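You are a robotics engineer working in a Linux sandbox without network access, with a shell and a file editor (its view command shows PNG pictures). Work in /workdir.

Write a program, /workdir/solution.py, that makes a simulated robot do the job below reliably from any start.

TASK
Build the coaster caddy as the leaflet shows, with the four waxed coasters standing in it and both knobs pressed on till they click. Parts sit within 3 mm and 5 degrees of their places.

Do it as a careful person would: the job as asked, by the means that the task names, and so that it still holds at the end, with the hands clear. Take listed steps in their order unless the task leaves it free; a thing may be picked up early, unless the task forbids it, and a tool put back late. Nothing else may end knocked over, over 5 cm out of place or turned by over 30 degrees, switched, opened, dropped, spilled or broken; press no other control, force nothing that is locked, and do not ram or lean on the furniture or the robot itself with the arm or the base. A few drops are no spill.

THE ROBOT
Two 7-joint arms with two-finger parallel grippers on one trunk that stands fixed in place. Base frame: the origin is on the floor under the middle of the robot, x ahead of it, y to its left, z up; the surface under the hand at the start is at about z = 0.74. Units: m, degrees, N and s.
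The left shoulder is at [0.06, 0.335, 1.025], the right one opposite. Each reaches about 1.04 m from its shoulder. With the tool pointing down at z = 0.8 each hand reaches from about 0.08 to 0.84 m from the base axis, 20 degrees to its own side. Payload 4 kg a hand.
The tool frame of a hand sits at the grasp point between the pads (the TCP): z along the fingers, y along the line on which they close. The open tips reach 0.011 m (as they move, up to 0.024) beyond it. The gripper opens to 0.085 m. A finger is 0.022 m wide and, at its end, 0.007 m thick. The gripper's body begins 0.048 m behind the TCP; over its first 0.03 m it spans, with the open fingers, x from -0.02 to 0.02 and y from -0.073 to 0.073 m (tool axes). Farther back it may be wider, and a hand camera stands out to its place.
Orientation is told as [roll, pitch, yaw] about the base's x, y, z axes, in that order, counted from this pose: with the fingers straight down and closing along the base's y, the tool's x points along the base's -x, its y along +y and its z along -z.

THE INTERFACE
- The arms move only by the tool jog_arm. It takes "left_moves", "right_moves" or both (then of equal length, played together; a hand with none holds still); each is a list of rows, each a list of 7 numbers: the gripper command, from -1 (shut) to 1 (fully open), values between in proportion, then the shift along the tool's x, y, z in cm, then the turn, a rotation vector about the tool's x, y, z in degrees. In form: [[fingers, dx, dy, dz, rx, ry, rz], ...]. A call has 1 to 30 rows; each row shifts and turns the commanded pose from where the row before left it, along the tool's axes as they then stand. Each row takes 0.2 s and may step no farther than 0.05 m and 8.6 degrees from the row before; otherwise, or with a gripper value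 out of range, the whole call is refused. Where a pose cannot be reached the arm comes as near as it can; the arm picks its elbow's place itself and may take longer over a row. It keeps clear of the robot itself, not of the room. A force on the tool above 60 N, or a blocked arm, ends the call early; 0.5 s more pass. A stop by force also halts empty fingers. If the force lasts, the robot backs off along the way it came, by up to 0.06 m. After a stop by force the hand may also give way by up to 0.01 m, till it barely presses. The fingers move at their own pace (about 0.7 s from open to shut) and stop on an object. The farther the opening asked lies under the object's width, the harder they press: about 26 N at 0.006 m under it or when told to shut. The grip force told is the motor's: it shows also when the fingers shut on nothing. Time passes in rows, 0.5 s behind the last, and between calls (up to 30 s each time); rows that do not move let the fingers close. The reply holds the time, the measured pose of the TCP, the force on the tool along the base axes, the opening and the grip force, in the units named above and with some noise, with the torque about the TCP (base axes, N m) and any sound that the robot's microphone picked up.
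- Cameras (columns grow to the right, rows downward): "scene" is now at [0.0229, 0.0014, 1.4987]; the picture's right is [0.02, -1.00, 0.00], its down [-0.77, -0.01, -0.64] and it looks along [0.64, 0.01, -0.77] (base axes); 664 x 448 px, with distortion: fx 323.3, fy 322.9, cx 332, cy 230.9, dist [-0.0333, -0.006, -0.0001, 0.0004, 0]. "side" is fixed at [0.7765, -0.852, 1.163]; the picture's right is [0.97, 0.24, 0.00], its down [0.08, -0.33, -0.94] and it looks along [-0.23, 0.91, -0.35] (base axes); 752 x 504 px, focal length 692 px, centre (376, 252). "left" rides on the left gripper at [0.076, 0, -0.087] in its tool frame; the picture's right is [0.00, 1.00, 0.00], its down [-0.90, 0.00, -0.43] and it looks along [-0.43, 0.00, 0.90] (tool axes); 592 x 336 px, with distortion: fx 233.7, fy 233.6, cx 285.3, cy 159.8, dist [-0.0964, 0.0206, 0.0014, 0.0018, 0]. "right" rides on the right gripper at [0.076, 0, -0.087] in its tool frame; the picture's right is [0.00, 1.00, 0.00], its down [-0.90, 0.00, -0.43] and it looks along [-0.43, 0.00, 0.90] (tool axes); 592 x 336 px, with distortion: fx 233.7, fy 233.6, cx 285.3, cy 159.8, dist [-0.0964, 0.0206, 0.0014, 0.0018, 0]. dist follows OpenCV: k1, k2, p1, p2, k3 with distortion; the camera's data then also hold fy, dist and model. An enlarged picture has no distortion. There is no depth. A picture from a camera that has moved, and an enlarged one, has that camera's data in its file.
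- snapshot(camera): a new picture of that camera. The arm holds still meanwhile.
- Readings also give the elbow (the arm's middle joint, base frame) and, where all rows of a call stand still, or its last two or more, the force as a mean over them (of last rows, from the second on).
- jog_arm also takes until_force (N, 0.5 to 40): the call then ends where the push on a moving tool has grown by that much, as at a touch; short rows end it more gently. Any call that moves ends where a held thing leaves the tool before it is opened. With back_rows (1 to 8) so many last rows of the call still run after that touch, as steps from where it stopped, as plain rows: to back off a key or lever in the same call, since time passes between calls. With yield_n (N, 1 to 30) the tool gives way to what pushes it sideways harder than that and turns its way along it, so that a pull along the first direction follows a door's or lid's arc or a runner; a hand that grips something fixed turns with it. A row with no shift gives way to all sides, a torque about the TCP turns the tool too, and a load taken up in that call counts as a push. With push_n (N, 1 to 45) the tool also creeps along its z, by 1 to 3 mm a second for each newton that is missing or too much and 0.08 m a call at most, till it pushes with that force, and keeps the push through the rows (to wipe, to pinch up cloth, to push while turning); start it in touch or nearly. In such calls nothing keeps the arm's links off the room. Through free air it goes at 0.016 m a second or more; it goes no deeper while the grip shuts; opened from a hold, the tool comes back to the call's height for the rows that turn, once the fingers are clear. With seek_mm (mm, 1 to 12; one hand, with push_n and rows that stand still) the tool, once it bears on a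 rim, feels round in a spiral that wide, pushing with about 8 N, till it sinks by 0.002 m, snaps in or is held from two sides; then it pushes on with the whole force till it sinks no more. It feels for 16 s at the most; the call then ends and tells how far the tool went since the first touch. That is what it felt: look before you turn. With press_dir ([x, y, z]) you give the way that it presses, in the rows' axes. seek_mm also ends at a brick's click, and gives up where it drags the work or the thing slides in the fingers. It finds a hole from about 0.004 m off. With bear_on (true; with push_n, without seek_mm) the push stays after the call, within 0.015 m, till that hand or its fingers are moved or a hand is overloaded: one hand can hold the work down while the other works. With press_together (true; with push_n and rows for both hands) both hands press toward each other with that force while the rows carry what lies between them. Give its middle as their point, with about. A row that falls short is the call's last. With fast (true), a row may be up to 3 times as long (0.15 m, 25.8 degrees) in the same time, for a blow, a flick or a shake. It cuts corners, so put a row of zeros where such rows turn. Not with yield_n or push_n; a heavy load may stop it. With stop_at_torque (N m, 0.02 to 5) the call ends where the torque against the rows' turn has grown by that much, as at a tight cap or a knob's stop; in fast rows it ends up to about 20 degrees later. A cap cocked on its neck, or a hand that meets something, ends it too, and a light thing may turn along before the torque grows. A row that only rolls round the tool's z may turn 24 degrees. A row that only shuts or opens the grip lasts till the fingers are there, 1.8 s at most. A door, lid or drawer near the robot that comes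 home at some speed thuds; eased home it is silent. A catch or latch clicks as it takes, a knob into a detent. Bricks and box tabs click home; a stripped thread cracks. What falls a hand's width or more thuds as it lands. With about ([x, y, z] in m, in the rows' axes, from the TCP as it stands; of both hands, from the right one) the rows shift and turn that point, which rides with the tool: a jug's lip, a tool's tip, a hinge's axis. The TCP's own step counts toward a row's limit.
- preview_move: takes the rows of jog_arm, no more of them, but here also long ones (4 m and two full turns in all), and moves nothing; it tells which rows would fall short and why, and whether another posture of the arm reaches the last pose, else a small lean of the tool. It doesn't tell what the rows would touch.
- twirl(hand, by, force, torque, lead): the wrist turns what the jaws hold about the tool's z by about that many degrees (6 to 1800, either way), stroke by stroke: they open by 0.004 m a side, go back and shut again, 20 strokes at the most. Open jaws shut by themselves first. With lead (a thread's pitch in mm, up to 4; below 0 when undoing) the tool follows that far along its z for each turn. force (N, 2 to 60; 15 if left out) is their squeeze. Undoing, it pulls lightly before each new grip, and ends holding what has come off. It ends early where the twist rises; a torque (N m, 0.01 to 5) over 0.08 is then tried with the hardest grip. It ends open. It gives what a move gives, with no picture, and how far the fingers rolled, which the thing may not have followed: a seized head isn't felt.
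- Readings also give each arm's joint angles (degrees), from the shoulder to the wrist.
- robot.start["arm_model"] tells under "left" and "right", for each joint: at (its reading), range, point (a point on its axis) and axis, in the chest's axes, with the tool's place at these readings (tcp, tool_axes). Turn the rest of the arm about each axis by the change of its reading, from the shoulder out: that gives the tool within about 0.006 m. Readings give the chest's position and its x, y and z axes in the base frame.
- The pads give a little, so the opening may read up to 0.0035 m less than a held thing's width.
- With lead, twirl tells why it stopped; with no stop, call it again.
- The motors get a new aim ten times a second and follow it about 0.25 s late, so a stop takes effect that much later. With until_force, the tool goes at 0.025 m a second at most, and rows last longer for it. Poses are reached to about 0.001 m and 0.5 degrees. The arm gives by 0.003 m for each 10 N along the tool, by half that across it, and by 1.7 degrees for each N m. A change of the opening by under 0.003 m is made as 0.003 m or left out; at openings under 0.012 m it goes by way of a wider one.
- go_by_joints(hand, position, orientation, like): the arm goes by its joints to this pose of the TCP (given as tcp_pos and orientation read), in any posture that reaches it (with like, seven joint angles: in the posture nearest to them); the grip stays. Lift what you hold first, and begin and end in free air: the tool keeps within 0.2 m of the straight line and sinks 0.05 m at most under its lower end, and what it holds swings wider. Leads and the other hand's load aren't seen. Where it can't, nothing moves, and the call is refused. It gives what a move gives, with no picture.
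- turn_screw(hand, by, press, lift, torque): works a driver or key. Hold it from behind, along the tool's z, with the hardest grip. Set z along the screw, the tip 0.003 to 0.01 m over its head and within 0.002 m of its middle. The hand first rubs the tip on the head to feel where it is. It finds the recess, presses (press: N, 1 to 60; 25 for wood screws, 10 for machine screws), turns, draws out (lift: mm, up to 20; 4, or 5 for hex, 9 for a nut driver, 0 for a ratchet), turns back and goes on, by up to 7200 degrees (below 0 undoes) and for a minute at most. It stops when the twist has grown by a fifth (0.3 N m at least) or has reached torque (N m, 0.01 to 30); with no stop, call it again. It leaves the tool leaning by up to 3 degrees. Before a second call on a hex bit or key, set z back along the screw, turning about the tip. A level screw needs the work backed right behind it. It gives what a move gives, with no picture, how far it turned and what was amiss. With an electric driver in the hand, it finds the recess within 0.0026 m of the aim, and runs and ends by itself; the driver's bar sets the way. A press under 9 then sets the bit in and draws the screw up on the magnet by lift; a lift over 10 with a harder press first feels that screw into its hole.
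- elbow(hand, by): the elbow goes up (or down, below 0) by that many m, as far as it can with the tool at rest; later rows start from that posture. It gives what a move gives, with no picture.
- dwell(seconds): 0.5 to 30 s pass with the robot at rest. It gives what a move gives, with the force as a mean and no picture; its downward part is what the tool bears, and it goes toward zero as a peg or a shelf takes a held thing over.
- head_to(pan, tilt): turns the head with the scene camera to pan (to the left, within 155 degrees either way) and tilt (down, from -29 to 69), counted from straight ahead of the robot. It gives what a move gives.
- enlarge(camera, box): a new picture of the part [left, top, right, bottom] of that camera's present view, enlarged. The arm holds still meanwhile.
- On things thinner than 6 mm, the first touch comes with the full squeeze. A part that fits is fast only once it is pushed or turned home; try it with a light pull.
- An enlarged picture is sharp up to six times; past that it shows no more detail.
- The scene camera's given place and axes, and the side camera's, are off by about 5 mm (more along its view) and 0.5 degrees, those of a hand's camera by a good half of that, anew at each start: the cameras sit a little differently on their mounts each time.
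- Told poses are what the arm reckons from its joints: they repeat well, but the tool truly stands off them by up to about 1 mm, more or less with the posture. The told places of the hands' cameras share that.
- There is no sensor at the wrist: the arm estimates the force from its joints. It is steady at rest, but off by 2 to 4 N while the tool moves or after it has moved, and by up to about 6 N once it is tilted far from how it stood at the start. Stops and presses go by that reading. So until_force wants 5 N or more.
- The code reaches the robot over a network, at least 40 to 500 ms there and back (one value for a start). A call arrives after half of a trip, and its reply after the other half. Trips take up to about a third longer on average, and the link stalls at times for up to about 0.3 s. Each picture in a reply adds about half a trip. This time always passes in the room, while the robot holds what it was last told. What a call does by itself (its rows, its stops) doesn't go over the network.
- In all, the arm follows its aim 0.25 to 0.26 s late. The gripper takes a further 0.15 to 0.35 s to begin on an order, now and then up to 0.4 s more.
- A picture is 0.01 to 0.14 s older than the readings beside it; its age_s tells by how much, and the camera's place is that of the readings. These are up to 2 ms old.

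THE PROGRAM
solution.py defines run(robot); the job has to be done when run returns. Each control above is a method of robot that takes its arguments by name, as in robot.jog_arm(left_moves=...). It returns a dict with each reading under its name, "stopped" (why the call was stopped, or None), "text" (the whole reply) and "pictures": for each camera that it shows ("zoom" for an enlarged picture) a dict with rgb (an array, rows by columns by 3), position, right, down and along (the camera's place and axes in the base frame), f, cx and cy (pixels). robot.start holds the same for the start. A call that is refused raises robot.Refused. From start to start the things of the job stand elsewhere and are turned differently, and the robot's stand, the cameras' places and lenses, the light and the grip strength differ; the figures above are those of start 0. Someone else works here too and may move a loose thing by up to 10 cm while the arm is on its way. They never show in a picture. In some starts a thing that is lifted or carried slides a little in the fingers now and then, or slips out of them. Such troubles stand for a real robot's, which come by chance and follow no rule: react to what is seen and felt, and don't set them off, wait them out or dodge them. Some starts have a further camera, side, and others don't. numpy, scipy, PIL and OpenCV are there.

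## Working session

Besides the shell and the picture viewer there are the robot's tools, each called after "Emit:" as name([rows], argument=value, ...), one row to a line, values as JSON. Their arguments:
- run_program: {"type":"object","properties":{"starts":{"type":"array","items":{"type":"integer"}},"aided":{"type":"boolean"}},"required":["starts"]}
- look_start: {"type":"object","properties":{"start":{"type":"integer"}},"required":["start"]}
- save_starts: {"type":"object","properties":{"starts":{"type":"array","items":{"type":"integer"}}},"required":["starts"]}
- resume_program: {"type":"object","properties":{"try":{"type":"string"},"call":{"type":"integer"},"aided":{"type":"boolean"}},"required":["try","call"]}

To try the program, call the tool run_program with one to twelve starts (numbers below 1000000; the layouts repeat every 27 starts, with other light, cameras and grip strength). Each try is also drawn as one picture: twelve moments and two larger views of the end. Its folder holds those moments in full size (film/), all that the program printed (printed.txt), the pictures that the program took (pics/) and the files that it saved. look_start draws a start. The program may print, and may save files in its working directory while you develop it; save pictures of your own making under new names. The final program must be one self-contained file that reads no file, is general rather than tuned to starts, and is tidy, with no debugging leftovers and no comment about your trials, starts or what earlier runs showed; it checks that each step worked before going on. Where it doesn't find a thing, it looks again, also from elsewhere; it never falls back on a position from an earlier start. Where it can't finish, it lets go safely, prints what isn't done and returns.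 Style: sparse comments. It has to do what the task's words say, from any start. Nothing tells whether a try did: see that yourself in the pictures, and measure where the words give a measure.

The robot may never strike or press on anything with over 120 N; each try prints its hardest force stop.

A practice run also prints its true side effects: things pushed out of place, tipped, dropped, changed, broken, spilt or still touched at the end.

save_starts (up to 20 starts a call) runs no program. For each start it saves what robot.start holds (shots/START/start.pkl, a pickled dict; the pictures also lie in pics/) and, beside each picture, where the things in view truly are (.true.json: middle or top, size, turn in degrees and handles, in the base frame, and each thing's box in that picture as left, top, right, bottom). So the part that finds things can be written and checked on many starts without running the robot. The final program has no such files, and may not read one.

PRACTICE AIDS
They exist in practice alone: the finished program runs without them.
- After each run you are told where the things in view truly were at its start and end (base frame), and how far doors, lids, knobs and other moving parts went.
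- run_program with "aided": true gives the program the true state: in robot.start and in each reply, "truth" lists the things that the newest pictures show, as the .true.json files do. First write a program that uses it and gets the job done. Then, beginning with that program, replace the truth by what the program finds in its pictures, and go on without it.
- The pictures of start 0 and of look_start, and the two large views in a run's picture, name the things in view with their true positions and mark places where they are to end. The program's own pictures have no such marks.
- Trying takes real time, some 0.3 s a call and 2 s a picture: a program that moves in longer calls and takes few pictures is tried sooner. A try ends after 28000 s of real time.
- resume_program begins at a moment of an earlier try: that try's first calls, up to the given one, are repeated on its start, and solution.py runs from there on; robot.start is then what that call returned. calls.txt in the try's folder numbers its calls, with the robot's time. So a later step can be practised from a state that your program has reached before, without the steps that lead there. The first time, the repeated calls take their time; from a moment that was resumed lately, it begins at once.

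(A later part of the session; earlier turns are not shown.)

```bash
cd /workdir && sed -n 58,110p dev/p2_vision.py; cat dev/p3_arm.py
```

```text
    def hidden(self, points, screens):
        hidden = np.zeros(len(points), bool)
        for solid in self.hand.solids + screens.solids:
            hidden |= solid.hides(points, self.eye)
        return hidden

    def visible(self, shape, screens):
        """The marks of a placed shape that this camera sees, moved onto their bevels."""
        m = shape.marks
        view = self.eye - m["at"]
        f1, f2 = (m["n1"] * view).sum(1), (m["n2"] * view).sum(1)
        outline = f1 * f2 < 0
        keep = outline | ((f1 > 0) & (f2 > 0) & ~m["smooth"])
        keep &= self.inside(self.project(m["at"])) & (abs((unit(view) * m["along"]).sum(1)) < 0.97)
        m, f1, f2, outline = m[keep], f1[keep], f2[keep], outline[keep]
        blocked = self.hidden(m["at"] + (m["n1"] + m["n2"]) * 0.0004, screens + shape)
        back = np.where(outline, np.where((f1 > 0) == (f1 + f2 > 0), 1.0, 0.0), 0.5)[:, None]
        m["at"] -= m["bevel"][:, None] * (back * m["n1"] + (1 - back) * m["n2"])
        return m[~blocked]

    def normals(self, marks):
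        """The marks' pixels, and the directions along and across their edges there."""
        pixels = self.project(marks["at"])
        along = (self.project(marks["at"] + marks["along"] * MM) - pixels)
        return pixels, along, unit(along)[:, ::-1] * [1, -1]

    def edges_near(self, marks, reach):
        """Offsets (pixels) and strengths of the tone changes across each mark."""
        pixels, along, across = self.normals(marks)
        offsets = np.arange(-reach - 1.5, reach + 1.6, 0.5)
        line = pixels[:, None] + offsets[:, None] * across[:, None]
        rgb = sum(sample(self.rgb, line + k * along[:, None]) for k in (-1.0, -0.5, 0.0, 0.5, 1.0)) / 5
        tones = tones_of(rgb)
        change = norm(tones[:, 2:] - tones[:, :-2])
        slope = change * (rgb[:, 2:] + rgb[:, :-2]).mean(-1)
        left, mid, right = slope[:, :-2], slope[:, 1:-1], slope[:, 2:]
        peak = (mid > left) & (mid >= right)
        exact = offsets[2:-2] + 0.25 * (left - right) / np.minimum(left - 2 * mid + right, -1e-9)
        return across, np.where(peak, exact, 0.0), np.where(peak, change[:, 1:-1], 0.0)

    def edge_map(self, blur):
        """How clearly an edge of each of eight directions runs near each pixel."""
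        gx, gy = (cv2.Sobel(self.tones, cv2.CV_32F, *d, scale=0.125) for d in ((1, 0), (0, 1)))
        xx, xy, yy = (gx * gx).sum(2), (gx * gy).sum(2), (gy * gy).sum(2)
        energy = xx + yy + 1e-9
        clear = energy / (energy + 0.035 ** 2)
        size = 2 * int(round(blur / 2)) + 1
        disc = cv2.getStructuringElement(cv2.MORPH_ELLIPSE, (size, size))
        layers = []
        for a in np.arange(8) * np.pi / 8:
            match = (xx * np.cos(a) ** 2 + 2 * xy * np.cos(a) * np.sin(a) + yy * np.sin(a) ** 2) / energy
            layers.append(cv2.GaussianBlur(cv2.dilate((clear * match ** 4).astype(np.float32), disc), (0, 0), blur / 2))


# ---------------------------------------------------------------- the arms

CAMERA = camera_pose((0.076, 0, -0.087), (0, 1, 0), (-0.903, 0, -0.43), (-0.43, 0, 0.903))
OPEN = 0.085
TIP = 0.024
UPPER_ARM, FOREARM = 0.421, 0.314
STRIDE = 0.01
SLACK = spread(0.7, 0.7, 0.7, 0.3, 0.3, 0.3)  # between the commanded and the reached pose


def tool(p, yaw, lean=0.0):
    """A tool pose; a lean above 0 tips the wrist toward the camera's side."""
    return pose(p, yaw, -lean) @ DOWN


def wrist(T):
    return T[:3, 3] - 0.31 * T[:3, 2]


def drawn_back(T, by):
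    """The tool lifted so that the pads stay in their planes."""
    return shifted(T, by * unit(UP - T[:3, 1] * T[2, 1]))


def touching(T, point, way):
    """The tool, turned as T, where its shut fingers meet a point when they come this way."""
    corner = apply(T, (np.clip(0.1 * way @ T[:3, 0], -0.008, 0.008), 0, TIP - 0.003))
    return shifted(T, point - corner - 0.003 * way)


def swing_and_yaw(T):
    swing = turning(-UP, T[:3, 2])
    return untwist(swing)[3:], heading(inverse(swing) @ T)


def line(A, B, step, turn=7.0):
    """The poses on the straight way from A to B, without A."""
    distance, angle = gap(A, B)
    count = int(max(1, np.ceil(distance / step), np.ceil(angle / turn)))
    v = untwist(inverse(A) @ B)
    return [A @ twist(v * k / count) for k in range(1, count + 1)]


def paced(poses, step):
    """The same way in even steps, without its first pose."""
    effort = np.cumsum([0.0] + [max(d / step, a / 7.0, 1e-6) for d, a in map(gap, poses, poses[1:])])
    at = np.interp(np.linspace(0, effort[-1], int(effort[-1]) + 2)[1:], effort, np.arange(len(poses)))
    below = np.minimum(at.astype(int), len(poses) - 2)
    return [poses[i] @ twist(untwist(inverse(poses[i]) @ poses[i + 1]) * (s - i)) for i, s in zip(below, at)]


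def rows_along(start, path, command):
    steps = [untwist(inverse(A) @ B) for A, B in zip([start] + path, path)]
    return [[command] + np.r_[v[:3] * 100, np.degrees(v[3:])].tolist() for v in steps]


class Relief:
    """A height map of obstacles round a level frame, each with its margin to the sides."""
    CELL, HALF, OVER = 0.002, 400, 0.018

    def __init__(self, frame, off_bench, *groups):
        self.frame, self.off_bench = frame, off_bench
        self.top = np.zeros((2 * self.HALF,) * 2, np.float32)
        for shape, margin in groups:
            top = np.zeros_like(self.top)
            for solid in shape.solids:
                inside = np.zeros(top.shape, np.uint8)
                cv2.fillConvexPoly(inside, cv2.convexHull(self.cells(solid.wire)[:, ::-1].astype(np.int32)), 1)
                i, j = np.nonzero(inside)
                under = apply(frame, np.c_[i - self.HALF, j - self.HALF, 0 * i] * self.CELL)[:, :2]
                roof = solid.planes[solid.planes[:, 2] > 0.05]
                top[i, j] = np.maximum(top[i, j], (-(under @ roof[:, :2].T + roof[:, 3]) / roof[:, 2]).min(1))
            disc = cv2.getStructuringElement(cv2.MORPH_ELLIPSE, (2 * round(margin / self.CELL) + 1,) * 2)
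            self.top = np.maximum(self.top, cv2.dilate(top, disc))

    def cells(self, points):
        return np.round(apply(inverse(self.frame), points)[..., :2] / self.CELL).astype(int) + self.HALF

    def levels(self, points, places):
        """How high these points must be lifted to pass over it, when shifted to each of a grid of places."""
        points = points[np.argsort(points[:, 2])]
        cells = self.cells(points + places[0, 0])
        skip = round(STRIDE / self.CELL)
        rows, columns = (skip * np.arange(n) for n in places.shape[:2])
        level = np.zeros(places.shape[:2])
        for n in np.unique(cells // (2, 2), axis=0, return_index=True)[1]:
            strip = self.top.take(cells[n, 0] + rows, 0, mode="clip").take(cells[n, 1] + columns, 1, mode="clip")
            level = np.maximum(level, strip - points[n, 2])
        return level + self.OVER


class Arm:
    def __init__(self, robot, side):
        self.robot, self.side = robot, side
        self.sign = 1 if side == "left" else -1
        self.shoulder = np.array([0.06, 0.335 * self.sign, 1.025])
        self.rest = tool((0.13, 0.75 * self.sign, 1.08), 130 * self.sign)
        self.home = tool((0.35, 0.25 * self.sign, 1.15), 150 * self.sign)
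        self.command, self.stuck = 1.0, False
        self.camera = CAMERA
        self.note(robot.start)
        self.aim = self.T

    def note(self, reply):
        roll, pitch, yaw = reply[self.side + "_orientation"]
        self.T = pose(reply[self.side + "_tcp_pos"], yaw, pitch, roll) @ DOWN
        self.width = reply[self.side + "_gripper_width"]
        self.force = np.array(reply[self.side + "_force"])
        self.joints = reply[self.side + "_joint angles"]
        self.reply = reply

    def azimuth(self, T):
        x, y, _ = wrist(T) - self.shoulder
        return np.degrees(np.arctan2(y, x))

    def winding(self, T, about=165):
        """The tool's yaw against the arm's own direction; the wrist turns through 0 to 360."""
        turn = self.sign * (swing_and_yaw(T)[1] - self.azimuth(T))
        return about + wrap(turn - about)

    def strain(self, T):
        """0 well within reach, 1 at its limit."""
        reach = wrist(T) - self.shoulder
        distance, turn = norm(reach), self.winding(T)
        bend = np.arccos(np.clip((distance ** 2 + FOREARM ** 2 - UPPER_ARM ** 2) / (2 * distance * FOREARM), -1, 1))
        rise = np.arcsin(reach[2] / distance) - bend
        fold = np.degrees(np.arccos(np.r_[unit(reach[:2]) * np.cos(rise), np.sin(rise)] @ T[:3, 2]))
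        return max(0.0, (distance - 0.67) / 0.055, (0.34 - distance) / 0.07, (10 - turn) / 28, (turn - 310) / 40, (fold - 98) / 16)

    def lifting_strain(self, T):
        return max(self.strain(T), self.strain(raised(T, 0.08)))

    def turns(self, A, B, shares, from_here, loaded=True):
        """Orientations between those of A and B, the way that the wrist can turn. A load stays upright."""
        turn_a = self.winding(A, 180 - self.joints[6]) if from_here else self.winding(A)
        yaws = self.azimuth(A) + self.sign * turn_a, self.azimuth(B) + self.sign * self.winding(B)
        turns = []
        for s in shares:
            yaw = yaws[0] + s * (yaws[1] - yaws[0])
            a, b = (apply(pose(yaw=loaded * (yaw - own)), swing_and_yaw(T)[0]) for T, own in zip((A, B), yaws))
            turns.append(twist(np.r_[0, 0, 0, a + s * (b - a)]) @ tool((0, 0, 0), yaw))
        return turns

    def sweep(self, A, B):
        """The poses from A to B, round the shoulder."""
        ends = np.array([A[:3, 3], B[:3, 3]]) - self.shoulder
        shares = np.linspace(0, 1, 25)
        places = ends[0] + np.outer(shares, ends[1] - ends[0])
        places[:, :2] = unit(places[:, :2]) * np.maximum(norm(places[:, :2]), min(0.32, *norm(ends[:, :2])))[:, None]
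        turns = self.turns(A, B, shares, True, False)
        return paced([shifted(R, p + self.shoulder) for R, p in zip(turns, places)], 0.035)

    def lowest_way(self, A, B, hand, load, relief, from_here):
        """The way from A to over B that keeps a load low over a relief, and over the bench.

        Returns its poses, how many of them lead up to its last roomy place, and its cost.
        """
        fine = self.turns(A, B, np.linspace(0, 1, 9), from_here)
        turns = self.turns(A, B, np.linspace(0, 1, int(8 * gap(*fine[:2])[1] / 7) + 2), from_here)
        frame = pose((*B[:2, 3], 0), heading(relief.frame))
        start = apply(inverse(frame), A[:3, 3])[:2] / STRIDE
        first = np.floor(np.minimum(start, 0)).astype(int) - 22
        size = np.ceil(np.maximum(start, 0)).astype(int) + 23 - first
        places = apply(frame, np.pad((np.moveaxis(np.indices(size), 0, -1) + first) * STRIDE, ((0, 0), (0, 0), (0, 1))))
        level = np.array([relief.levels(apply(R, (hand + load).points()), places) for R in turns])
        level[1:-1] = ndimage.maximum_filter(level, (1, 3, 3))[1:-1]
        roomy = ndimage.maximum_filter(level, (1, 3, 3))
        reach = np.array([norm(places + z[..., None] * UP + wrist(R) - self.shoulder) for R, z in zip(turns, level)])
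        brink = np.array([relief.off_bench(places + apply(R, load.middle())) for R in turns]) + 0.06
        toll = 1 + ((level + roomy) / 2 - level.min()) / 0.03
        toll += (np.maximum(abs(reach - 0.51) - 0.15, 0) / 0.02) ** 2 + (np.maximum(brink, 0) / 0.02) ** 2
        index = np.arange(level.size).reshape(level.shape)
        links = []
        for move in product((0, 1), (-1, 0, 1), (-1, 0, 1)):
            here, there = (tuple(slice(max(m, 0), n + min(m, 0)) for m, n in zip(way, level.shape)) for way in (-np.array(move), move))
            cost = STRIDE * norm(np.array(move)) * (toll[here] + toll[there]) / 2 + abs(level[here] - level[there])
            links += [np.c_[cost.ravel(), index[there].ravel(), index[here].ravel()]] if any(move) else []
        cost, there, here = np.vstack(links).T
        graph = sparse.csr_matrix((cost, (there.astype(int), here.astype(int))), (level.size,) * 2)
        left, onward = sparse.csgraph.dijkstra(graph, indices=index[(-1, *-first)], return_predecessors=True)
        i, j = np.floor(start).astype(int) - first
        nodes = [min(index[0, i:i + 2, j:j + 2].ravel(), key=lambda node: left[node] + level.flat[node])]
        while onward[nodes[-1]] >= 0:
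            nodes.append(onward[nodes[-1]])
        k, i, j = np.unravel_index(nodes, level.shape)
        need = ndimage.maximum_filter1d(level[k, i, j], 3)
        need[0], need[-1] = max(need[0], A[2, 3]), max(need[-1], B[2, 3])
        count = np.arange(len(nodes))
        z = (need - 0.012 * abs(count[:, None] - count)).max(1)
        way = [shifted(turns[k[n]], places[i[n], j[n]] + z[n] * UP) for n in count]
        rise = line(A, raised(A, z[0] - A[2, 3]), 0.006)
        return rise + way, len(rise) + max(count[roomy[k, i, j] < z + 0.002], default=0) + 1, left[nodes[0]]

    def can_follow(self, path):
        path = path[::-(len(path) // 30 + 1)][::-1]
        try:
            reply = self.robot.preview_move(**{self.side + "_moves": rows_along(self.aim, path, self.command)})
        except self.robot.Refused:
            return False
        return "fall short" not in reply["text"]

    def jog(self, path, **options):
        """One call. Its rows count from the commanded pose, which is followed here as aim."""
        self.note(self.robot.jog_arm(**{self.side + "_moves": rows_along(self.aim, path, self.command)}, **options))
        lag = untwist(inverse(self.T) @ path[-1])
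        if "row's line" in self.reply["text"]:
            way = [T for A, B in zip([self.aim] + path, path) for T in line(A, B, 0.0003)]
            self.aim = min(way, key=lambda T: norm(T[:3, 3] - self.T[:3, 3]))
        elif self.reply["stopped"] or norm(lag[:3]) > 0.004:
            self.aim = self.T
        elif "until_force" in options or gap(self.aim, path[-1])[0] < 0.001:
            self.aim = path[-1]
        else:
            self.aim = self.T @ twist(np.clip(0.7 * lag, -SLACK, SLACK))
        return self.reply["stopped"]

    def follow(self, path, **options):
        """Goes through these poses; returns why it stopped early, or None."""
        for first in range(0, len(path), 27):
            chunk = path[first:first + 27]
            chunk = (line(self.aim, chunk[0], 0.048, 8.3) + chunk[1:])[:30]
            stopped = self.jog(chunk, **options)
            self.stuck = "out of reach" in self.reply["text"]
            if stopped or self.stuck:
                return stopped or "the pose is out of reach"
        return None

    def tangled(self):
        return self.stuck or self.joints[1] < -12 or abs(self.joints[2]) > 90

    def go_home(self):
        self.note(self.robot.go_by_joints(hand=self.side, position=self.home[:3, 3].tolist(), orientation=[0, 0, 150 * self.sign],
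                                          like=[16, 14, 0, 85, 0, 80, 14]))
        self.aim, self.stuck = self.T, False

    def grip(self, opening):
        self.command = float(np.clip(2 * opening / OPEN - 1, -1, 1))
        self.jog([self.aim] * 2)

    def look(self):
        self.note(self.robot.dwell(seconds=0.5))
        data = self.robot.snapshot(camera=self.side)["pictures"][self.side]
        return Picture(data, self.T @ self.camera, finger_shape(self.width).moved(self.T))

    def calibrate(self, picture):
        """Finds how the camera sits on the hand, from the open pads."""
        pads = draw_pads().moved(inverse(CAMERA))
        tries = [Guess(pads, picture.T @ pose((0, 0, z)), spread(1.6, 1.6, 6, 0.17, 0.17, 0.17)) for z in (0, -0.006, 0.006)]
        best = max((fit([picture], guess, reach=0.005) for guess in tries), key=lambda guess: guess.support)
        self.camera = CAMERA @ inverse(best.T) @ picture.T
        return best.support
```

```bash
cd /workdir && cat dev/p4_kit.py
```

```text
# ---------------------------------------------------------------- the steps of the leaflet

@dataclass(eq=False)
class Grip:
    cost: float
    width: float
    T: np.ndarray  # the tool in the frame of the held part
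    rock: np.ndarray  # how the part tips as the fingers close


@dataclass(eq=False)
class Kind:
    name: str
    wood: str
    seats: list  # on the base
    hover: float  # this far over its seat it is still free
    gates: dict  # heights over the seat (mm) where it may catch, with its play there in x and y (mm)
    grips: list
    spare_grips: list = field(default_factory=list)  # to move it when it has fallen over or lies in a tight place
    turns: tuple = (0, 180)
    tilts: tuple = (0,)
    way_in: tuple = ((0, 0, 0),)  # at a height (mm): its shift (mm) and its slope toward the leading end
    rest: float = 0.0  # it is let go this far over its seat; heights count from there
    slide: float = 6.0  # it still goes in after sliding this far in the fingers (mm)

    @property
    def shape(self):
        return SHAPES[self.name]


def grip_at(width, x, z, yaw, lean, roll=0, best=0, cost=0.0):
    """The grip with the middle of the finger tips at x, z (mm) of a part."""
    T = pose(yaw=yaw) @ tool((x * MM, 0, z * MM), 0, lean)
    rock = pose((0, 0, 0.011), roll=roll) @ pose((0, 0, -0.011))
    return Grip(cost + abs(lean - best) / 40 + 0.3 * (lean < 0) + abs(roll) / 10, width * MM, shifted(T, -TIP * T[:3, 2]), rock)


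def sine(angle):
    return np.sin(np.radians(angle))


def low_grips(width, floor, yaws, shifts=(0,), rolls=(0,), leans=(0, 12, 24, 36, -12, -24, -36)):
    return [grip_at(width, x + 3 * sine(lean), floor + 8 * abs(sine(lean)) + 12 * abs(sine(roll)), yaw, lean, roll, cost=abs(x) / 60)
            for yaw, x, roll, lean in product(yaws, shifts, rolls, leans)]


def side_grips(width, places):
    return [grip_at(width, side * x, z, yaw, side * lean, best=side * 45)
            for (x, z, lean), side, yaw in product(places, (1, -1), (90, 270))]


END = Kind("end piece", "pale", [pose((x * MM, 0, 0), 90) for x in (-66, 66)], 0.030, {13.5: (0.9, 0.7)},
           [grip_at(12, 20 * sine(lean), 99, yaw, lean) for yaw in (0, 180) for lean in (0, 12, 22, 32, -12, -22, -32)],
           side_grips(30, [(-4.5, 115, 30), (-2.8, 117, 45), (-0.5, 122, 60), (2, 124, 75), (4.5, 124, 88)]))
# A rail is laid in the slots a little to one end, then pushed along till its notches drop.
RAIL = Kind("rail", "walnut", [pose((0, y * MM, 0.016)) for y in (-55, 55)], 0.030, {12.5: (9, 0.6)},
            low_grips(10, 5, (0, 180), (0, -25, 25), (0, -9, 9, -18, 18)), way_in=((0, 4, 0),), rest=0.008)
# A coaster's gripped corner goes in first and leans on the groove's end, so that the far corner clears.
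COASTER = Kind("coaster", "pale", [pose((x * MM, 0, -0.014), 90) for x in (-39, -13, 13, 39)], 0.070,
               {56: (2.0, 9), 18: (1.8, 0.45), 11.5: (1.5, 0.6)},
               [grip_at(15, x, 80, yaw, lean, best=20) for yaw in (0, 180)
                for x, lean in ((-33, 30), (-35, 20), (-36, 10), (0, 0), (33, -30), (35, -20))],
               tilts=(0, -2, 2), way_in=((4, 1.6, 0), (11.6, 2.4, 5), (14, -1.2, 5), (24, -1.2, 5), (48, 0.5, 5)), slide=2.0)
BAR = Kind("handle bar", "walnut", [pose((0, 0, 0.132))], 0.040, {22: (1.0, 1.0)}, low_grips(26, 2.5, (0, 180), (0, -25, 25)))
KNOB = Kind("knob", "walnut", [pose((x * MM, 0, 0.144)) for x in (-66, 66)], 0.034, {10: (0.8, 0.8)},
            low_grips(20, 4, range(0, 360, 30)),
            side_grips(20, [(0, 9.5, 45), (2, 11, 60)]) + low_grips(20, 7, range(0, 360, 10), (-5, 5), leans=(0, 6, -6)),
            turns=tuple(range(0, 360, 30)), slide=3.5)
STEPS = [END, RAIL, COASTER, BAR, KNOB]
LOW_THINGS = slab(rectangle(-100, 1400, -900, 900), 700, TABLE / MM + 12)
HOLDERS = {"rack": (COASTER, [pose((0, y * MM, -0.015)) for y in (-69, -23, 23, 69)]),
           "stand": (END, [pose((0, y * MM, 0)) for y in (-32, 32)])}


@dataclass(eq=False)
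class Part:
    kind: Kind
    T: np.ndarray
    rough: bool = True
    stray: bool = False  # no longer as it was laid out
    slides: int = 0

    def placed(self):
        return self.kind.shape.moved(self.T)

    def middle(self):
        return apply(self.T, self.kind.shape.middle())


def settled(kind, T):
    """A found pose, turned the most upright among like ones, and squared up if it lies on something level."""
    middle = pose(kind.shape.middle())
    alike = {COASTER: [pose(pitch=a) for a in (0, 90, 180, 270)], BAR: [pose(), pose(roll=180)],
             KNOB: [pose(yaw=a) for a in range(360)]}.get(kind, [pose()])
    C = max((T @ middle @ R for R in alike), key=lambda C: C[2, 2] + 0.01 * C[2, 1])
    axis = np.abs(C[2, :3]).argmax()
    squared = shifted(turning(C[:3, axis] * np.sign(C[2, axis]), UP) @ shifted(C, -C[:3, 3]), C[:3, 3]) @ inverse(middle)
    if kind.shape.apart(squared, C @ inverse(middle)) < 0.0035:
        for level in (TABLE, TABLE + 0.02, TABLE + 0.0055):
            drop = level - apply(squared, kind.shape.points())[:, 2].min()
            if abs(drop) < 0.003:
                return raised(squared, drop)
    return C @ inverse(middle)


class Bench:
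    """What is known of the things on the bench."""

    def __init__(self):
        self.base = None
        self.rough = {"base", "rack", "stand"}
        self.fixed = {}
        self.row = None  # the frame of the line of holders
        self.keep_off = Shape()
        self.unsure = Shape()  # where a lost part may be
        self.loose = []
        self.fitted = []  # parts with their poses on the base

    def caddy(self):
        return SHAPES["base"] + total(part.placed() for part in self.fitted)

    def free_seats(self, kind):
        taken = [part.T for part in self.fitted if part.kind is kind]
        return [S for S in kind.seats if all(gap(S, T)[0] > 0.005 for T in taken)]

    def loose_ones(self, kind):
        return [part for part in self.loose if part.kind is kind]

    def missing(self, kind):
        return len(self.free_seats(kind)) - len(self.loose_ones(kind))

    def things(self, *without):
        """The shapes of all that is known, but for those parts and names."""
        shapes = [SHAPES[name].moved(T) for name, T in self.fixed.items() if name not in without]
        shapes += [part.placed() for part in self.loose if part not in without]
        if self.base is not None and "base" not in without:
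            shapes.append(self.caddy().moved(self.base))
        return total(shapes)

    def obstacles(self):
        return self.things() + self.keep_off + self.unsure + LOW_THINGS

    def off_bench(self, points):
        """How far these points lie outside the part of the bench that belongs to this job."""
        u, v, _ = np.moveaxis(apply(inverse(self.row), points), -1, 0)
        return np.max([-0.535 - u, u - 0.22, -0.235 - v, v - 0.25], 0)

    def relief(self, *without):
        exact = [name for name in ("base", "rack", "stand") if name not in self.rough]
        racked = [part for part in self.loose if part.kind.wood == "pale" and not part.rough]
        others = [item for item in (*self.fixed, "base", *self.loose) if item not in exact + racked]
        return Relief(pose((*self.base[:2, 3], 0), heading(self.base)), self.off_bench, (self.things(*others, *without), 0.007),
                      (self.things(*exact, *racked, *without) + self.keep_off + LOW_THINGS, 0.02))

    def room(self, T, opening, *without):
        """How much room the hand has at T and on its way up, told up to 12 mm."""
        hands = [hand_shape(opening).moved(drawn_back(T, z)) for z in (0, 0.015, 0.035, 0.06, 0.1, 0.15)]
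        if hands[0].points()[:, 2].min() < TABLE:
            return -1.0
        things = self.things(*without)
        return min(min(clearance(hand, things, 0.012), 0.008 + 0.3 * clearance(hand, self.keep_off, 0.014)) for hand in hands)

    # -------- from the head's picture

    def lay_out(self, picture):
        """Finds the base, the holders with their parts, and the leaflet."""
        self.base, self.fixed, self.loose = None, {}, []
        if not self.find_base(picture):
            return False
        for name, (kind, slots) in HOLDERS.items():
            body = total(kind.shape.moved(S) for S in slots)
            found = detect(picture, SHAPES[name] + body, kind.wood, pose((0, 0, TABLE + 0.02)), self.things(), body)
            if not found:
                return False
            self.fixed[name] = found.T
            self.loose += [Part(kind, found.T @ S) for S in slots]
        along = self.fixed["stand"][:3, 3] - self.fixed["rack"][:3, 3]
        for part in self.loose:
            if part.T[:3, 1] @ along > 0:  # the cork faces away from the stand
                part.T = part.T @ pose(yaw=180)
        self.row = row = pose((*self.fixed["stand"][:2, 3], TABLE), np.degrees(np.arctan2(along[1], along[0])))
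        self.fixed["leaflet"] = search(picture, SHAPES["leaflet"], row @ pose((-0.225, 0.103, 0)), 0.09, 6,
                                       self.things(), 0.004)[1]
        # Beyond the stand are the hoses, valves and sign of another job; behind the bench is a wall.
        zones = [(165, 500, -220, 50, 16), (160, 500, 50, 200, 130), (190, 500, 160, 200, 420), (-600, 500, 320, 360, 600)]
        self.keep_off = total(slab(rectangle(*zone[:4]), 0, zone[4]) for zone in zones).moved(row)
        return True

    def find_base(self, picture):
        found = detect(picture, self.caddy(), "pale", pose((0, 0, TABLE + 0.02)), self.things("base"), SHAPES["base"],
                       360 if self.fitted else 180)
        if found and self.base is not None and not self.fitted and gap(found.T, self.base)[1] > 90:
            found.T = found.T @ pose(yaw=180)
        if found:
            self.base = found.T
        return bool(found)

    def find_loose(self, picture, rough, kinds=(BAR, RAIL, KNOB)):
        for kind in kinds:
            for _ in range(self.missing(kind)):
                found = detect(picture, kind.shape, kind.wood, pose((0, 0, TABLE)), self.things(), turn=6 if kind is KNOB else 180)
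                if not found:
                    break
                self.loose.append(Part(kind, found.T, rough))

    def unexplained(self, picture, kind):
        """The two places where the most of this kind's wood shows though nothing known is there."""
        places = BENCH[self.off_bench(BENCH) < 0]
        known = 1 - picture.without(np.ones(picture.size[::-1], np.float32), self.things())
        size = int(0.02 / picture.pixel_size(self.base[:3, 3])) | 1
        image = cv2.blur(picture.woods[kind.wood] * (1 - cv2.dilate(known, np.ones((size, size)))), (size, size))
        scores, found = likeness(picture, image, 0.01 * UP[None], places), []
        while len(found) < 2 and scores.max() > 0.1:
            found.append(places[scores.argmax()] + 0.02 * UP)
            scores[norm(places - found[-1]) < 0.12] = 0
        return found

    # -------- from the hands' pictures

    def check_base(self, picture, screens=Shape()):
        """Follows the caddy; False if it should show there and doesn't."""
        screens = screens + self.things("base")
        if len(picture.visible(self.caddy().moved(self.base), screens)) < 80:
            return True
        for span in (0.025,) if "base" in self.rough else (0.0, 0.025):
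            found = refit(picture, self.caddy(), self.base, screens, span, 6)
            if found.support > 0.5:
                self.base = found.T
                self.rough.discard("base")
                return True
        return self.find_base(picture)

    def check_holders(self, picture):
        for name, (kind, _) in HOLDERS.items():
            T = self.fixed[name]
            parts = [part for part in self.loose_ones(kind) if part.rough]
            shape = SHAPES[name] + total(part.placed() for part in parts).moved(inverse(T))
            screens = self.things(name, *parts)
            if name in self.rough and len(picture.visible(shape.moved(T), screens)) > 150:
                found = refit(picture, shape, T, screens, 0.022, 4)
                if found.support > 0.5:
                    self.fixed[name] = found.T
                    self.rough.discard(name)
                    for part in parts:
                        part.T, part.rough = found.T @ inverse(T) @ part.T, False

    def check_part(self, picture, part):
        screens = self.things(part)
        tries = [refit(picture, part.kind.shape, part.T, screens, span, 0 if part.kind is KNOB else 8) for span in (0.0, 0.025)]
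        found = max(tries, key=lambda guess: guess.match)
        if found.seen > 8 and found.support * wood_share(picture, found.placed(), part.kind.wood, screens) > 0.42:
            part.T, part.rough = found.T, False
            return True
        return False

    def update(self, picture, wanted=None):
        """Follows all that the picture shows well, and drops what is no longer there."""
        self.check_holders(picture)
        base_seen = self.check_base(picture)
        for part in list(self.loose):
            if part is wanted or (part.kind.wood == "walnut" and shown(picture, part.placed(), self.things(part)) > 0.8):
                if not self.check_part(picture, part):
                    self.loose.remove(part)
        self.find_loose(picture, False)
        return base_seen

    def find_stray(self, pictures, kind, spot):
        """Finds a part however it lies near this spot, and notes it as loose, or as fitted if it is in its seat."""
        rolls, pitches = (range(0, 360, 90), (0,)) if kind is KNOB else (range(0, 360, 15), (0, -14, 14))
        found = locate(pictures, kind.shape, kind.wood, spot, self.things(), rolls, pitches)
        if not found or found.score < 0.35:
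            return False
        T = found.T
        if kind is COASTER:
            front, back = (0.3 if amount is None else amount for amount in engraving(pictures, T, self.things()))
            T = T @ pose(yaw=180 * (back > front))
        T, self.unsure = settled(kind, T), Shape()
        for S, turn in product(self.free_seats(kind), (0, 180)):
            seat = S @ pose(yaw=heading(inverse(self.base @ S) @ T) if kind is KNOB else turn)
            if kind.shape.apart(self.base @ seat, T) < 0.0035:
                self.fitted.append(Part(kind, seat))
                return True
        self.loose.append(Part(kind, T, False, True))
        return True
```

```bash
cd /workdir && sed -n 1,300p dev/p5_job.py
```

```text
# ---------------------------------------------------------------- the job

class Odds:
    """Where an opening may lie (mm), judged by the touches that have missed it."""
    GRID = np.moveaxis(np.indices((71, 71)), 0, -1) * 0.2 - 7

    def __init__(self, about, play):
        self.about, self.play = about, np.array(play)
        self.chance = sum(share / size ** 2 * np.exp(-0.5 * (norm(self.GRID) / size) ** 2) for share, size in ((0.85, 0.9), (0.15, 2.4)))

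    def missed(self, at):
        self.chance *= 1 - 0.9 * np.prod(ramp(abs(self.GRID + self.about - at) - self.play, 0.3, -0.3), -1)

    def best(self):
        hit = ndimage.gaussian_filter(ndimage.uniform_filter(self.chance, (self.play * 10).astype(int) | 1, mode="constant"), 2)
        return self.about + self.GRID[np.unravel_index((hit * (1 - 1e-3 * norm(self.GRID))).argmax(), hit.shape)]


@dataclass
class Plan:
    arm: Arm
    part: Part
    grip: Grip
    cost: float
    seat: np.ndarray = None  # the part on the base; None if it is only to be set down elsewhere
    tilt: float = 0.0
    lead: float = 1.0  # the part's leading end
    G: np.ndarray = None  # the part in the tool frame, while it is held
    watch: Watch = None
    slid: bool = False

    def take(self):
        return self.part.T @ self.grip.rock @ self.grip.T

    def held(self):
        return self.arm.T @ self.G

    def squared(self):
        """The held part in the tool frame, as flat jaws leave it."""
        G = turning(self.G[:3, :3] @ self.grip.T[:3, 1], (0, 1, 0)) @ self.G
        G[:3, 3] = self.G[:3, 3] * (1, 0, 1)
        return G

    def load(self):
        """The part in the tool frame; if it has slid, in all the ways that it may hang."""
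        shape = self.part.kind.shape.moved(inverse(self.grip.T) if self.G is None else self.G)
        if not self.slid:
            return shape
        pad, down = pose((0, 0, 0.014)), -UP @ self.arm.T[:3, :3]
        x, _, z = shape.middle() - pad[:3, 3]
        swing = 2 * wrap(np.degrees(np.arctan2(down[0], down[2]) - np.arctan2(x, z)))
        return total(shape.moved(pose(0.008 * down) @ pad @ pose(pitch=a) @ inverse(pad)) for a in np.linspace(0, swing, 5))

    def way_in(self, height):
        """The part's pose in the frame of its seat, at this height."""
        heights, *values = np.transpose(self.part.kind.way_in)
        shift, slope = (self.lead * np.interp(height / MM, heights, v) for v in values)
        return pose((shift * MM, 0, height + self.part.kind.rest), 0, slope, self.tilt)


class Job:
    def __init__(self, robot):
        self.robot = robot
        self.failures = (Trouble, robot.Refused)
        self.arms = [Arm(robot, side) for side in ("left", "right")]
        self.bench = Bench()
        self.holding = None  # the plan of the part in a hand
        self.spot = None  # where the part in work was last known
        self.offsets = {}  # how far across its groove the last coaster went in, for each arm and grip

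    # -------- moving

    def route(self, arm, A, B):
        """A path for the open hand that rises from A, no higher than it must, and ends straight over B."""
        obstacles = self.bench.obstacles()
        for level in min(A[2, 3], B[2, 3]) + np.arange(0, 0.36, 0.025):
            start, end = (raised(T, max(0.0, level - T[2, 3])) for T in (A, B))
            across = arm.sweep(start, end)
            if all(clearance(hand_shape(OPEN).moved(T), obstacles) >= 0.03 for T in [across[-1], start] + across[:-1]):
                return line(A, start, 0.02), across
        raise Trouble("there is no free way for the hand")

    def make_way(self, arm):
        for other in self.arms:
            if other is not arm:
                self.park(other)
        self.untangle(arm)

    def untangle(self, arm):
        """Brings an arm that has wound up back to its usual posture, high over the bench."""
        if arm.tangled():
            arm.follow([shifted(arm.aim, 0.04 * unit(UP + unit(arm.shoulder - arm.aim[:3, 3])))])
            for path in self.route(arm, arm.aim, arm.home):
                arm.follow(path)
            if arm.T[2, 3] < 1.04:
                raise Trouble(f"the {arm.side} arm is stuck")
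            arm.go_home()

    def travel(self, arm, B, command=1.0):
        rise, across = self.route(arm, arm.aim, B)
        self.move(arm, rise)
        arm.command = command
        self.move(arm, across)

    def can_travel(self, arm, B, onward=()):
        self.make_way(arm)
        rise, across = self.route(arm, arm.aim, B)
        return arm.can_follow(rise + across + list(onward))

    def move(self, arm, path, **options):
        stopped = arm.follow(path, **options)
        self.check_hold()
        if stopped:
            raise Trouble(f"the {arm.side} hand was stopped: {stopped}")

    def park(self, arm):
        if gap(arm.T, arm.rest)[0] < 0.03:
            return
        if self.bench.row is None:
            up = raised(arm.aim, max(0.0, 1.08 - arm.T[2, 3]))
            self.move(arm, line(arm.aim, up, 0.03) + arm.sweep(up, arm.rest))
        else:
            self.untangle(arm)
            self.travel(arm, arm.rest)

    def check_hold(self):
        plan = self.holding
        if plan:
            self.spot = apply(plan.held(), plan.part.kind.shape.middle())
            if plan.arm.width < plan.grip.width - 0.005:
                self.holding = None
                raise Trouble(f"the {plan.part.kind.name} slipped out")

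    # -------- looking

    def overview(self, pan=-8, tilt=56):
        for arm in self.arms:
            self.park(arm)
        self.robot.head_to(pan=pan, tilt=tilt)
        whole = Picture(self.robot.snapshot(camera="scene")["pictures"]["scene"])
        corners = whole.project(np.array([(0.18, 0.38, TABLE), (0.18, -0.6, TABLE), (0.8, 0.45, 1.03), (0.95, -0.5, 1.0)]))
        box = np.clip([corners.min(0), corners.max(0)], 0, whole.size).astype(int).ravel().tolist()
        return Picture(self.robot.enlarge(camera="scene", box=box)["pictures"]["zoom"])

    def survey(self):
        for arm in self.arms:
            arm.calibrate(Picture(self.robot.start["pictures"][arm.side], arm.T @ CAMERA))
        for pan, tilt in ((-8, 56), (5, 50), (-20, 62)):
            picture = self.overview(pan, tilt)
            if self.bench.lay_out(picture):
                self.bench.find_loose(picture, True)
                return
        raise Trouble("the kit wasn't found")

    def look_round(self, spot):
        """Pictures of a spot from four sides."""
        arm = self.arms[int(spot[1] < 0.03)]
        things, obstacles = self.bench.things(), self.bench.obstacles()
        near = spot + 0.02 * (np.indices((3, 3, 2)).reshape(3, -1).T - (1, 1, 0))
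        near = near[things.distance(near) > 0]
        views = []
        for yaw, lean in product(range(0, 360, 30), (0, 15, 30)):
            for back in np.arange(0.11, 0.33, 0.03):
                T = tool(spot, yaw, lean) @ pose((0, 0, -back))
                if clearance(hand_shape(OPEN).moved(T), obstacles) >= 0.03:
                    eye = apply(T, CAMERA[:3, 3])
                    hidden = np.any([solid.hides(near, eye) for solid in things.solids], 0).sum() / 18
                    views.append((2 * arm.strain(T) ** 2 + 3 * back + 2 * hidden - lean / 100, T, unit(eye - spot)))
                    break
        pictures, sides = [], []
        while views and len(pictures) < 4:
            alike = [max([np.exp(-(norm(side - other) / 0.6) ** 2) for other in sides], default=0) for _, _, side in views]
            _, T, side = views.pop(np.argmin([view[0] + 2 * a for view, a in zip(views, alike)]))
            if self.can_travel(arm, T):
                self.travel(arm, T)
                pictures.append(arm.look())
                sides.append(side)
        return pictures

    def look_near(self, kind, spot):
        self.bench.unsure = column(spot, 0.12, spot[2] + kind.shape.reach())
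        pictures = self.look_round(np.r_[spot[:2], min(spot[2], TABLE + 0.05)])
        if not all([self.bench.check_base(picture) for picture in pictures]):
            self.look_for_base()
        return len(pictures) > 1 and self.bench.find_stray(pictures, kind, spot)

    def look_for(self, kind):
        """Looks for a missing part: where it was last, then all over the bench, then at the caddy."""
        if self.spot is None or not self.look_near(kind, self.spot):
            picture, before = self.overview(), self.bench.missing(kind)
            self.bench.find_loose(picture, True)
            if self.bench.missing(kind) == before:
                spots = self.bench.unexplained(picture, kind) + [self.bench.base[:3, 3] + 0.03 * UP]
                if not any(self.look_near(kind, spot) for spot in spots):
                    raise Trouble(f"the {kind.name} wasn't found")
        self.spot = None

    def look_for_base(self):
        if not self.bench.find_base(self.overview()):
            raise Trouble("the base wasn't found")
        self.bench.rough.add("base")

    def sight(self, plan):
        """Checks the held part and measures it against the caddy, in one picture."""
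        arm, part = plan.arm, plan.part
        picture = arm.look()
        self.check_hold()
        if part.slides < 3 and plan.watch.slid(picture, part.kind.slide):
            plan.slid, part.slides = True, part.slides + 1
            raise Trouble(f"the {part.kind.name} slid in the fingers")
        held = Guess(part.kind.shape.moved(plan.G), arm.T, spread(0, 0.4, 0, 0.3, 0, 0.3))
        plan.G = inverse(arm.T) @ fit([picture], held, self.bench.things(), 0.002).T @ plan.G
        if not self.bench.check_base(picture, part.kind.shape.moved(plan.held())):
            raise Trouble("the caddy isn't where it was")

    # -------- planning

    def seat_choices(self, kind):
        seats = self.bench.free_seats(kind)
        done = [part.T for part in self.bench.fitted if part.kind is kind]
        if kind is COASTER:  # along the row, all facing one way
            seats = [min(seats, key=lambda S: min(gap(S, T)[0] for T in done))] if done else [seats[0], seats[-1]]
        far = max(seats, key=lambda S: gap(self.bench.base @ S, self.bench.fixed["stand"])[0])
        for S, turn, tilt in product(seats, kind.turns, kind.tilts):
            seat = S @ pose(yaw=turn)
            if not (kind is COASTER and done and gap(seat, done[0])[1] > 90):
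                yield seat, tilt, 1.0 * (kind is END and S is not far) + abs(tilt) / 20

    def goal(self, plan):
        """The tool's pose with the part in its seat."""
        return self.bench.base @ plan.seat @ pose(roll=plan.tilt) @ plan.grip.T

    def takes(self, part, grips):
        for arm, grip in product(self.arms, grips):
            plan = Plan(arm, part, grip, grip.cost)
            T = plan.take()
            if arm.lifting_strain(T) <= 1.1 and T[2, 2] < -0.35:
                plan.cost += arm.lifting_strain(T) ** 2 + gap(arm.T, T)[0] / 2 + abs(arm.winding(T) - 180 + arm.joints[6]) / 900
                yield plan

    def roomy(self, plans):
        """The cheapest of these plans that leave the hand room, with the cost of their tightness."""
        rooms, best = {}, []
        for plan in sorted(plans, key=lambda plan: plan.cost):
            if len(best) >= 6 and plan.cost > sorted(p.cost for p in best)[5]:
                break
            if plan.grip not in rooms:
                rooms[plan.grip] = self.bench.room(plan.take(), plan.grip.width + 0.016, plan.part)
            if rooms[plan.grip] > 0.0005:
                room = 0.012 if plan.seat is None else self.bench.room(self.goal(plan), plan.grip.width + 0.004, plan.part)
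                plan.cost += 3 * (1 - rooms[plan.grip] / 0.012) ** 2 + 3 * (1 - room / 0.012) ** 2
                best += [plan] if room > -0.004 else []
        return sorted(best, key=lambda plan: plan.cost)

    def plans(self, part):
        """The ways to fit this part."""
        found = []
        for start, (seat, tilt, cost) in product(self.takes(part, part.kind.grips), self.seat_choices(part.kind)):
            plan, arm = replace(start, seat=seat, tilt=tilt, lead=np.sign(start.grip.T[0, 3] + 1e-6)), start.arm
            put = self.goal(plan)
            strain = arm.lifting_strain(put)
            plan.cost += cost + strain ** 2 + abs(arm.winding(put) - arm.winding(plan.take())) / 600
            found += [plan] if strain <= 1.1 else []
        return self.roomy(found)

    def carry_way(self, plan, A, B):
        return plan.arm.lowest_way(A, B, hand_shape(plan.grip.width), plan.load(), self.bench.relief(plan.part), plan.G is not None)

    def seat_plan(self, parts):
        routed = []
        for plan in sorted((plan for part in parts for plan in self.plans(part)), key=lambda plan: plan.cost)[:12]:
            if len(routed) >= 3 and plan.cost + 0.3 > min(other.cost for other, _ in routed):
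                break
            on, _, toll = self.carry_way(plan, plan.take(), raised(self.goal(plan), plan.part.kind.hover + plan.part.kind.rest))
            plan.cost += 2 * max(map(plan.arm.strain, on)) ** 2 + toll / 3
            routed.append((plan, on))
        for plan, on in sorted(routed, key=lambda pair: pair[0].cost):
            if self.can_travel(plan.arm, drawn_back(plan.take(), 0.06), [plan.take()] + on + [self.goal(plan)]):
                return plan
        return None

    def free_spots(self, plan, A, G):
        """Places where the part could stand upright and be taken again, the handiest first."""
        arm, kind, bench = plan.arm, plan.part.kind, self.bench
        places = [bench.row @ pose((u * MM, v * MM, -kind.shape.points()[:, 2].min()), yaw)
                  for u, v, yaw in product(range(-450, 130, 30), (-165, -130, -95), range(0, 360, 30))]
        tools = [P @ inverse(G) for P in places]
        costs = [2 * arm.lifting_strain(T) ** 2 + gap(A, T)[0] * 2 + abs(arm.winding(T) - arm.winding(A)) / 300 for T in tools]
        things, found = bench.things(plan.part) + bench.keep_off, 0
        for i in np.argsort(costs):
            placed = plan.load().moved(tools[i])
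            if found == 3 or costs[i] > 3.5:
                return
            if (bench.off_bench(placed.points()).max() < -0.02 and clearance(placed, things) > 0.025
                    and bench.room(tools[i], plan.grip.width + 0.012, plan.part) > 0.008 and self.plans(Part(kind, places[i]))):
                found += 1
                yield places[i]
```

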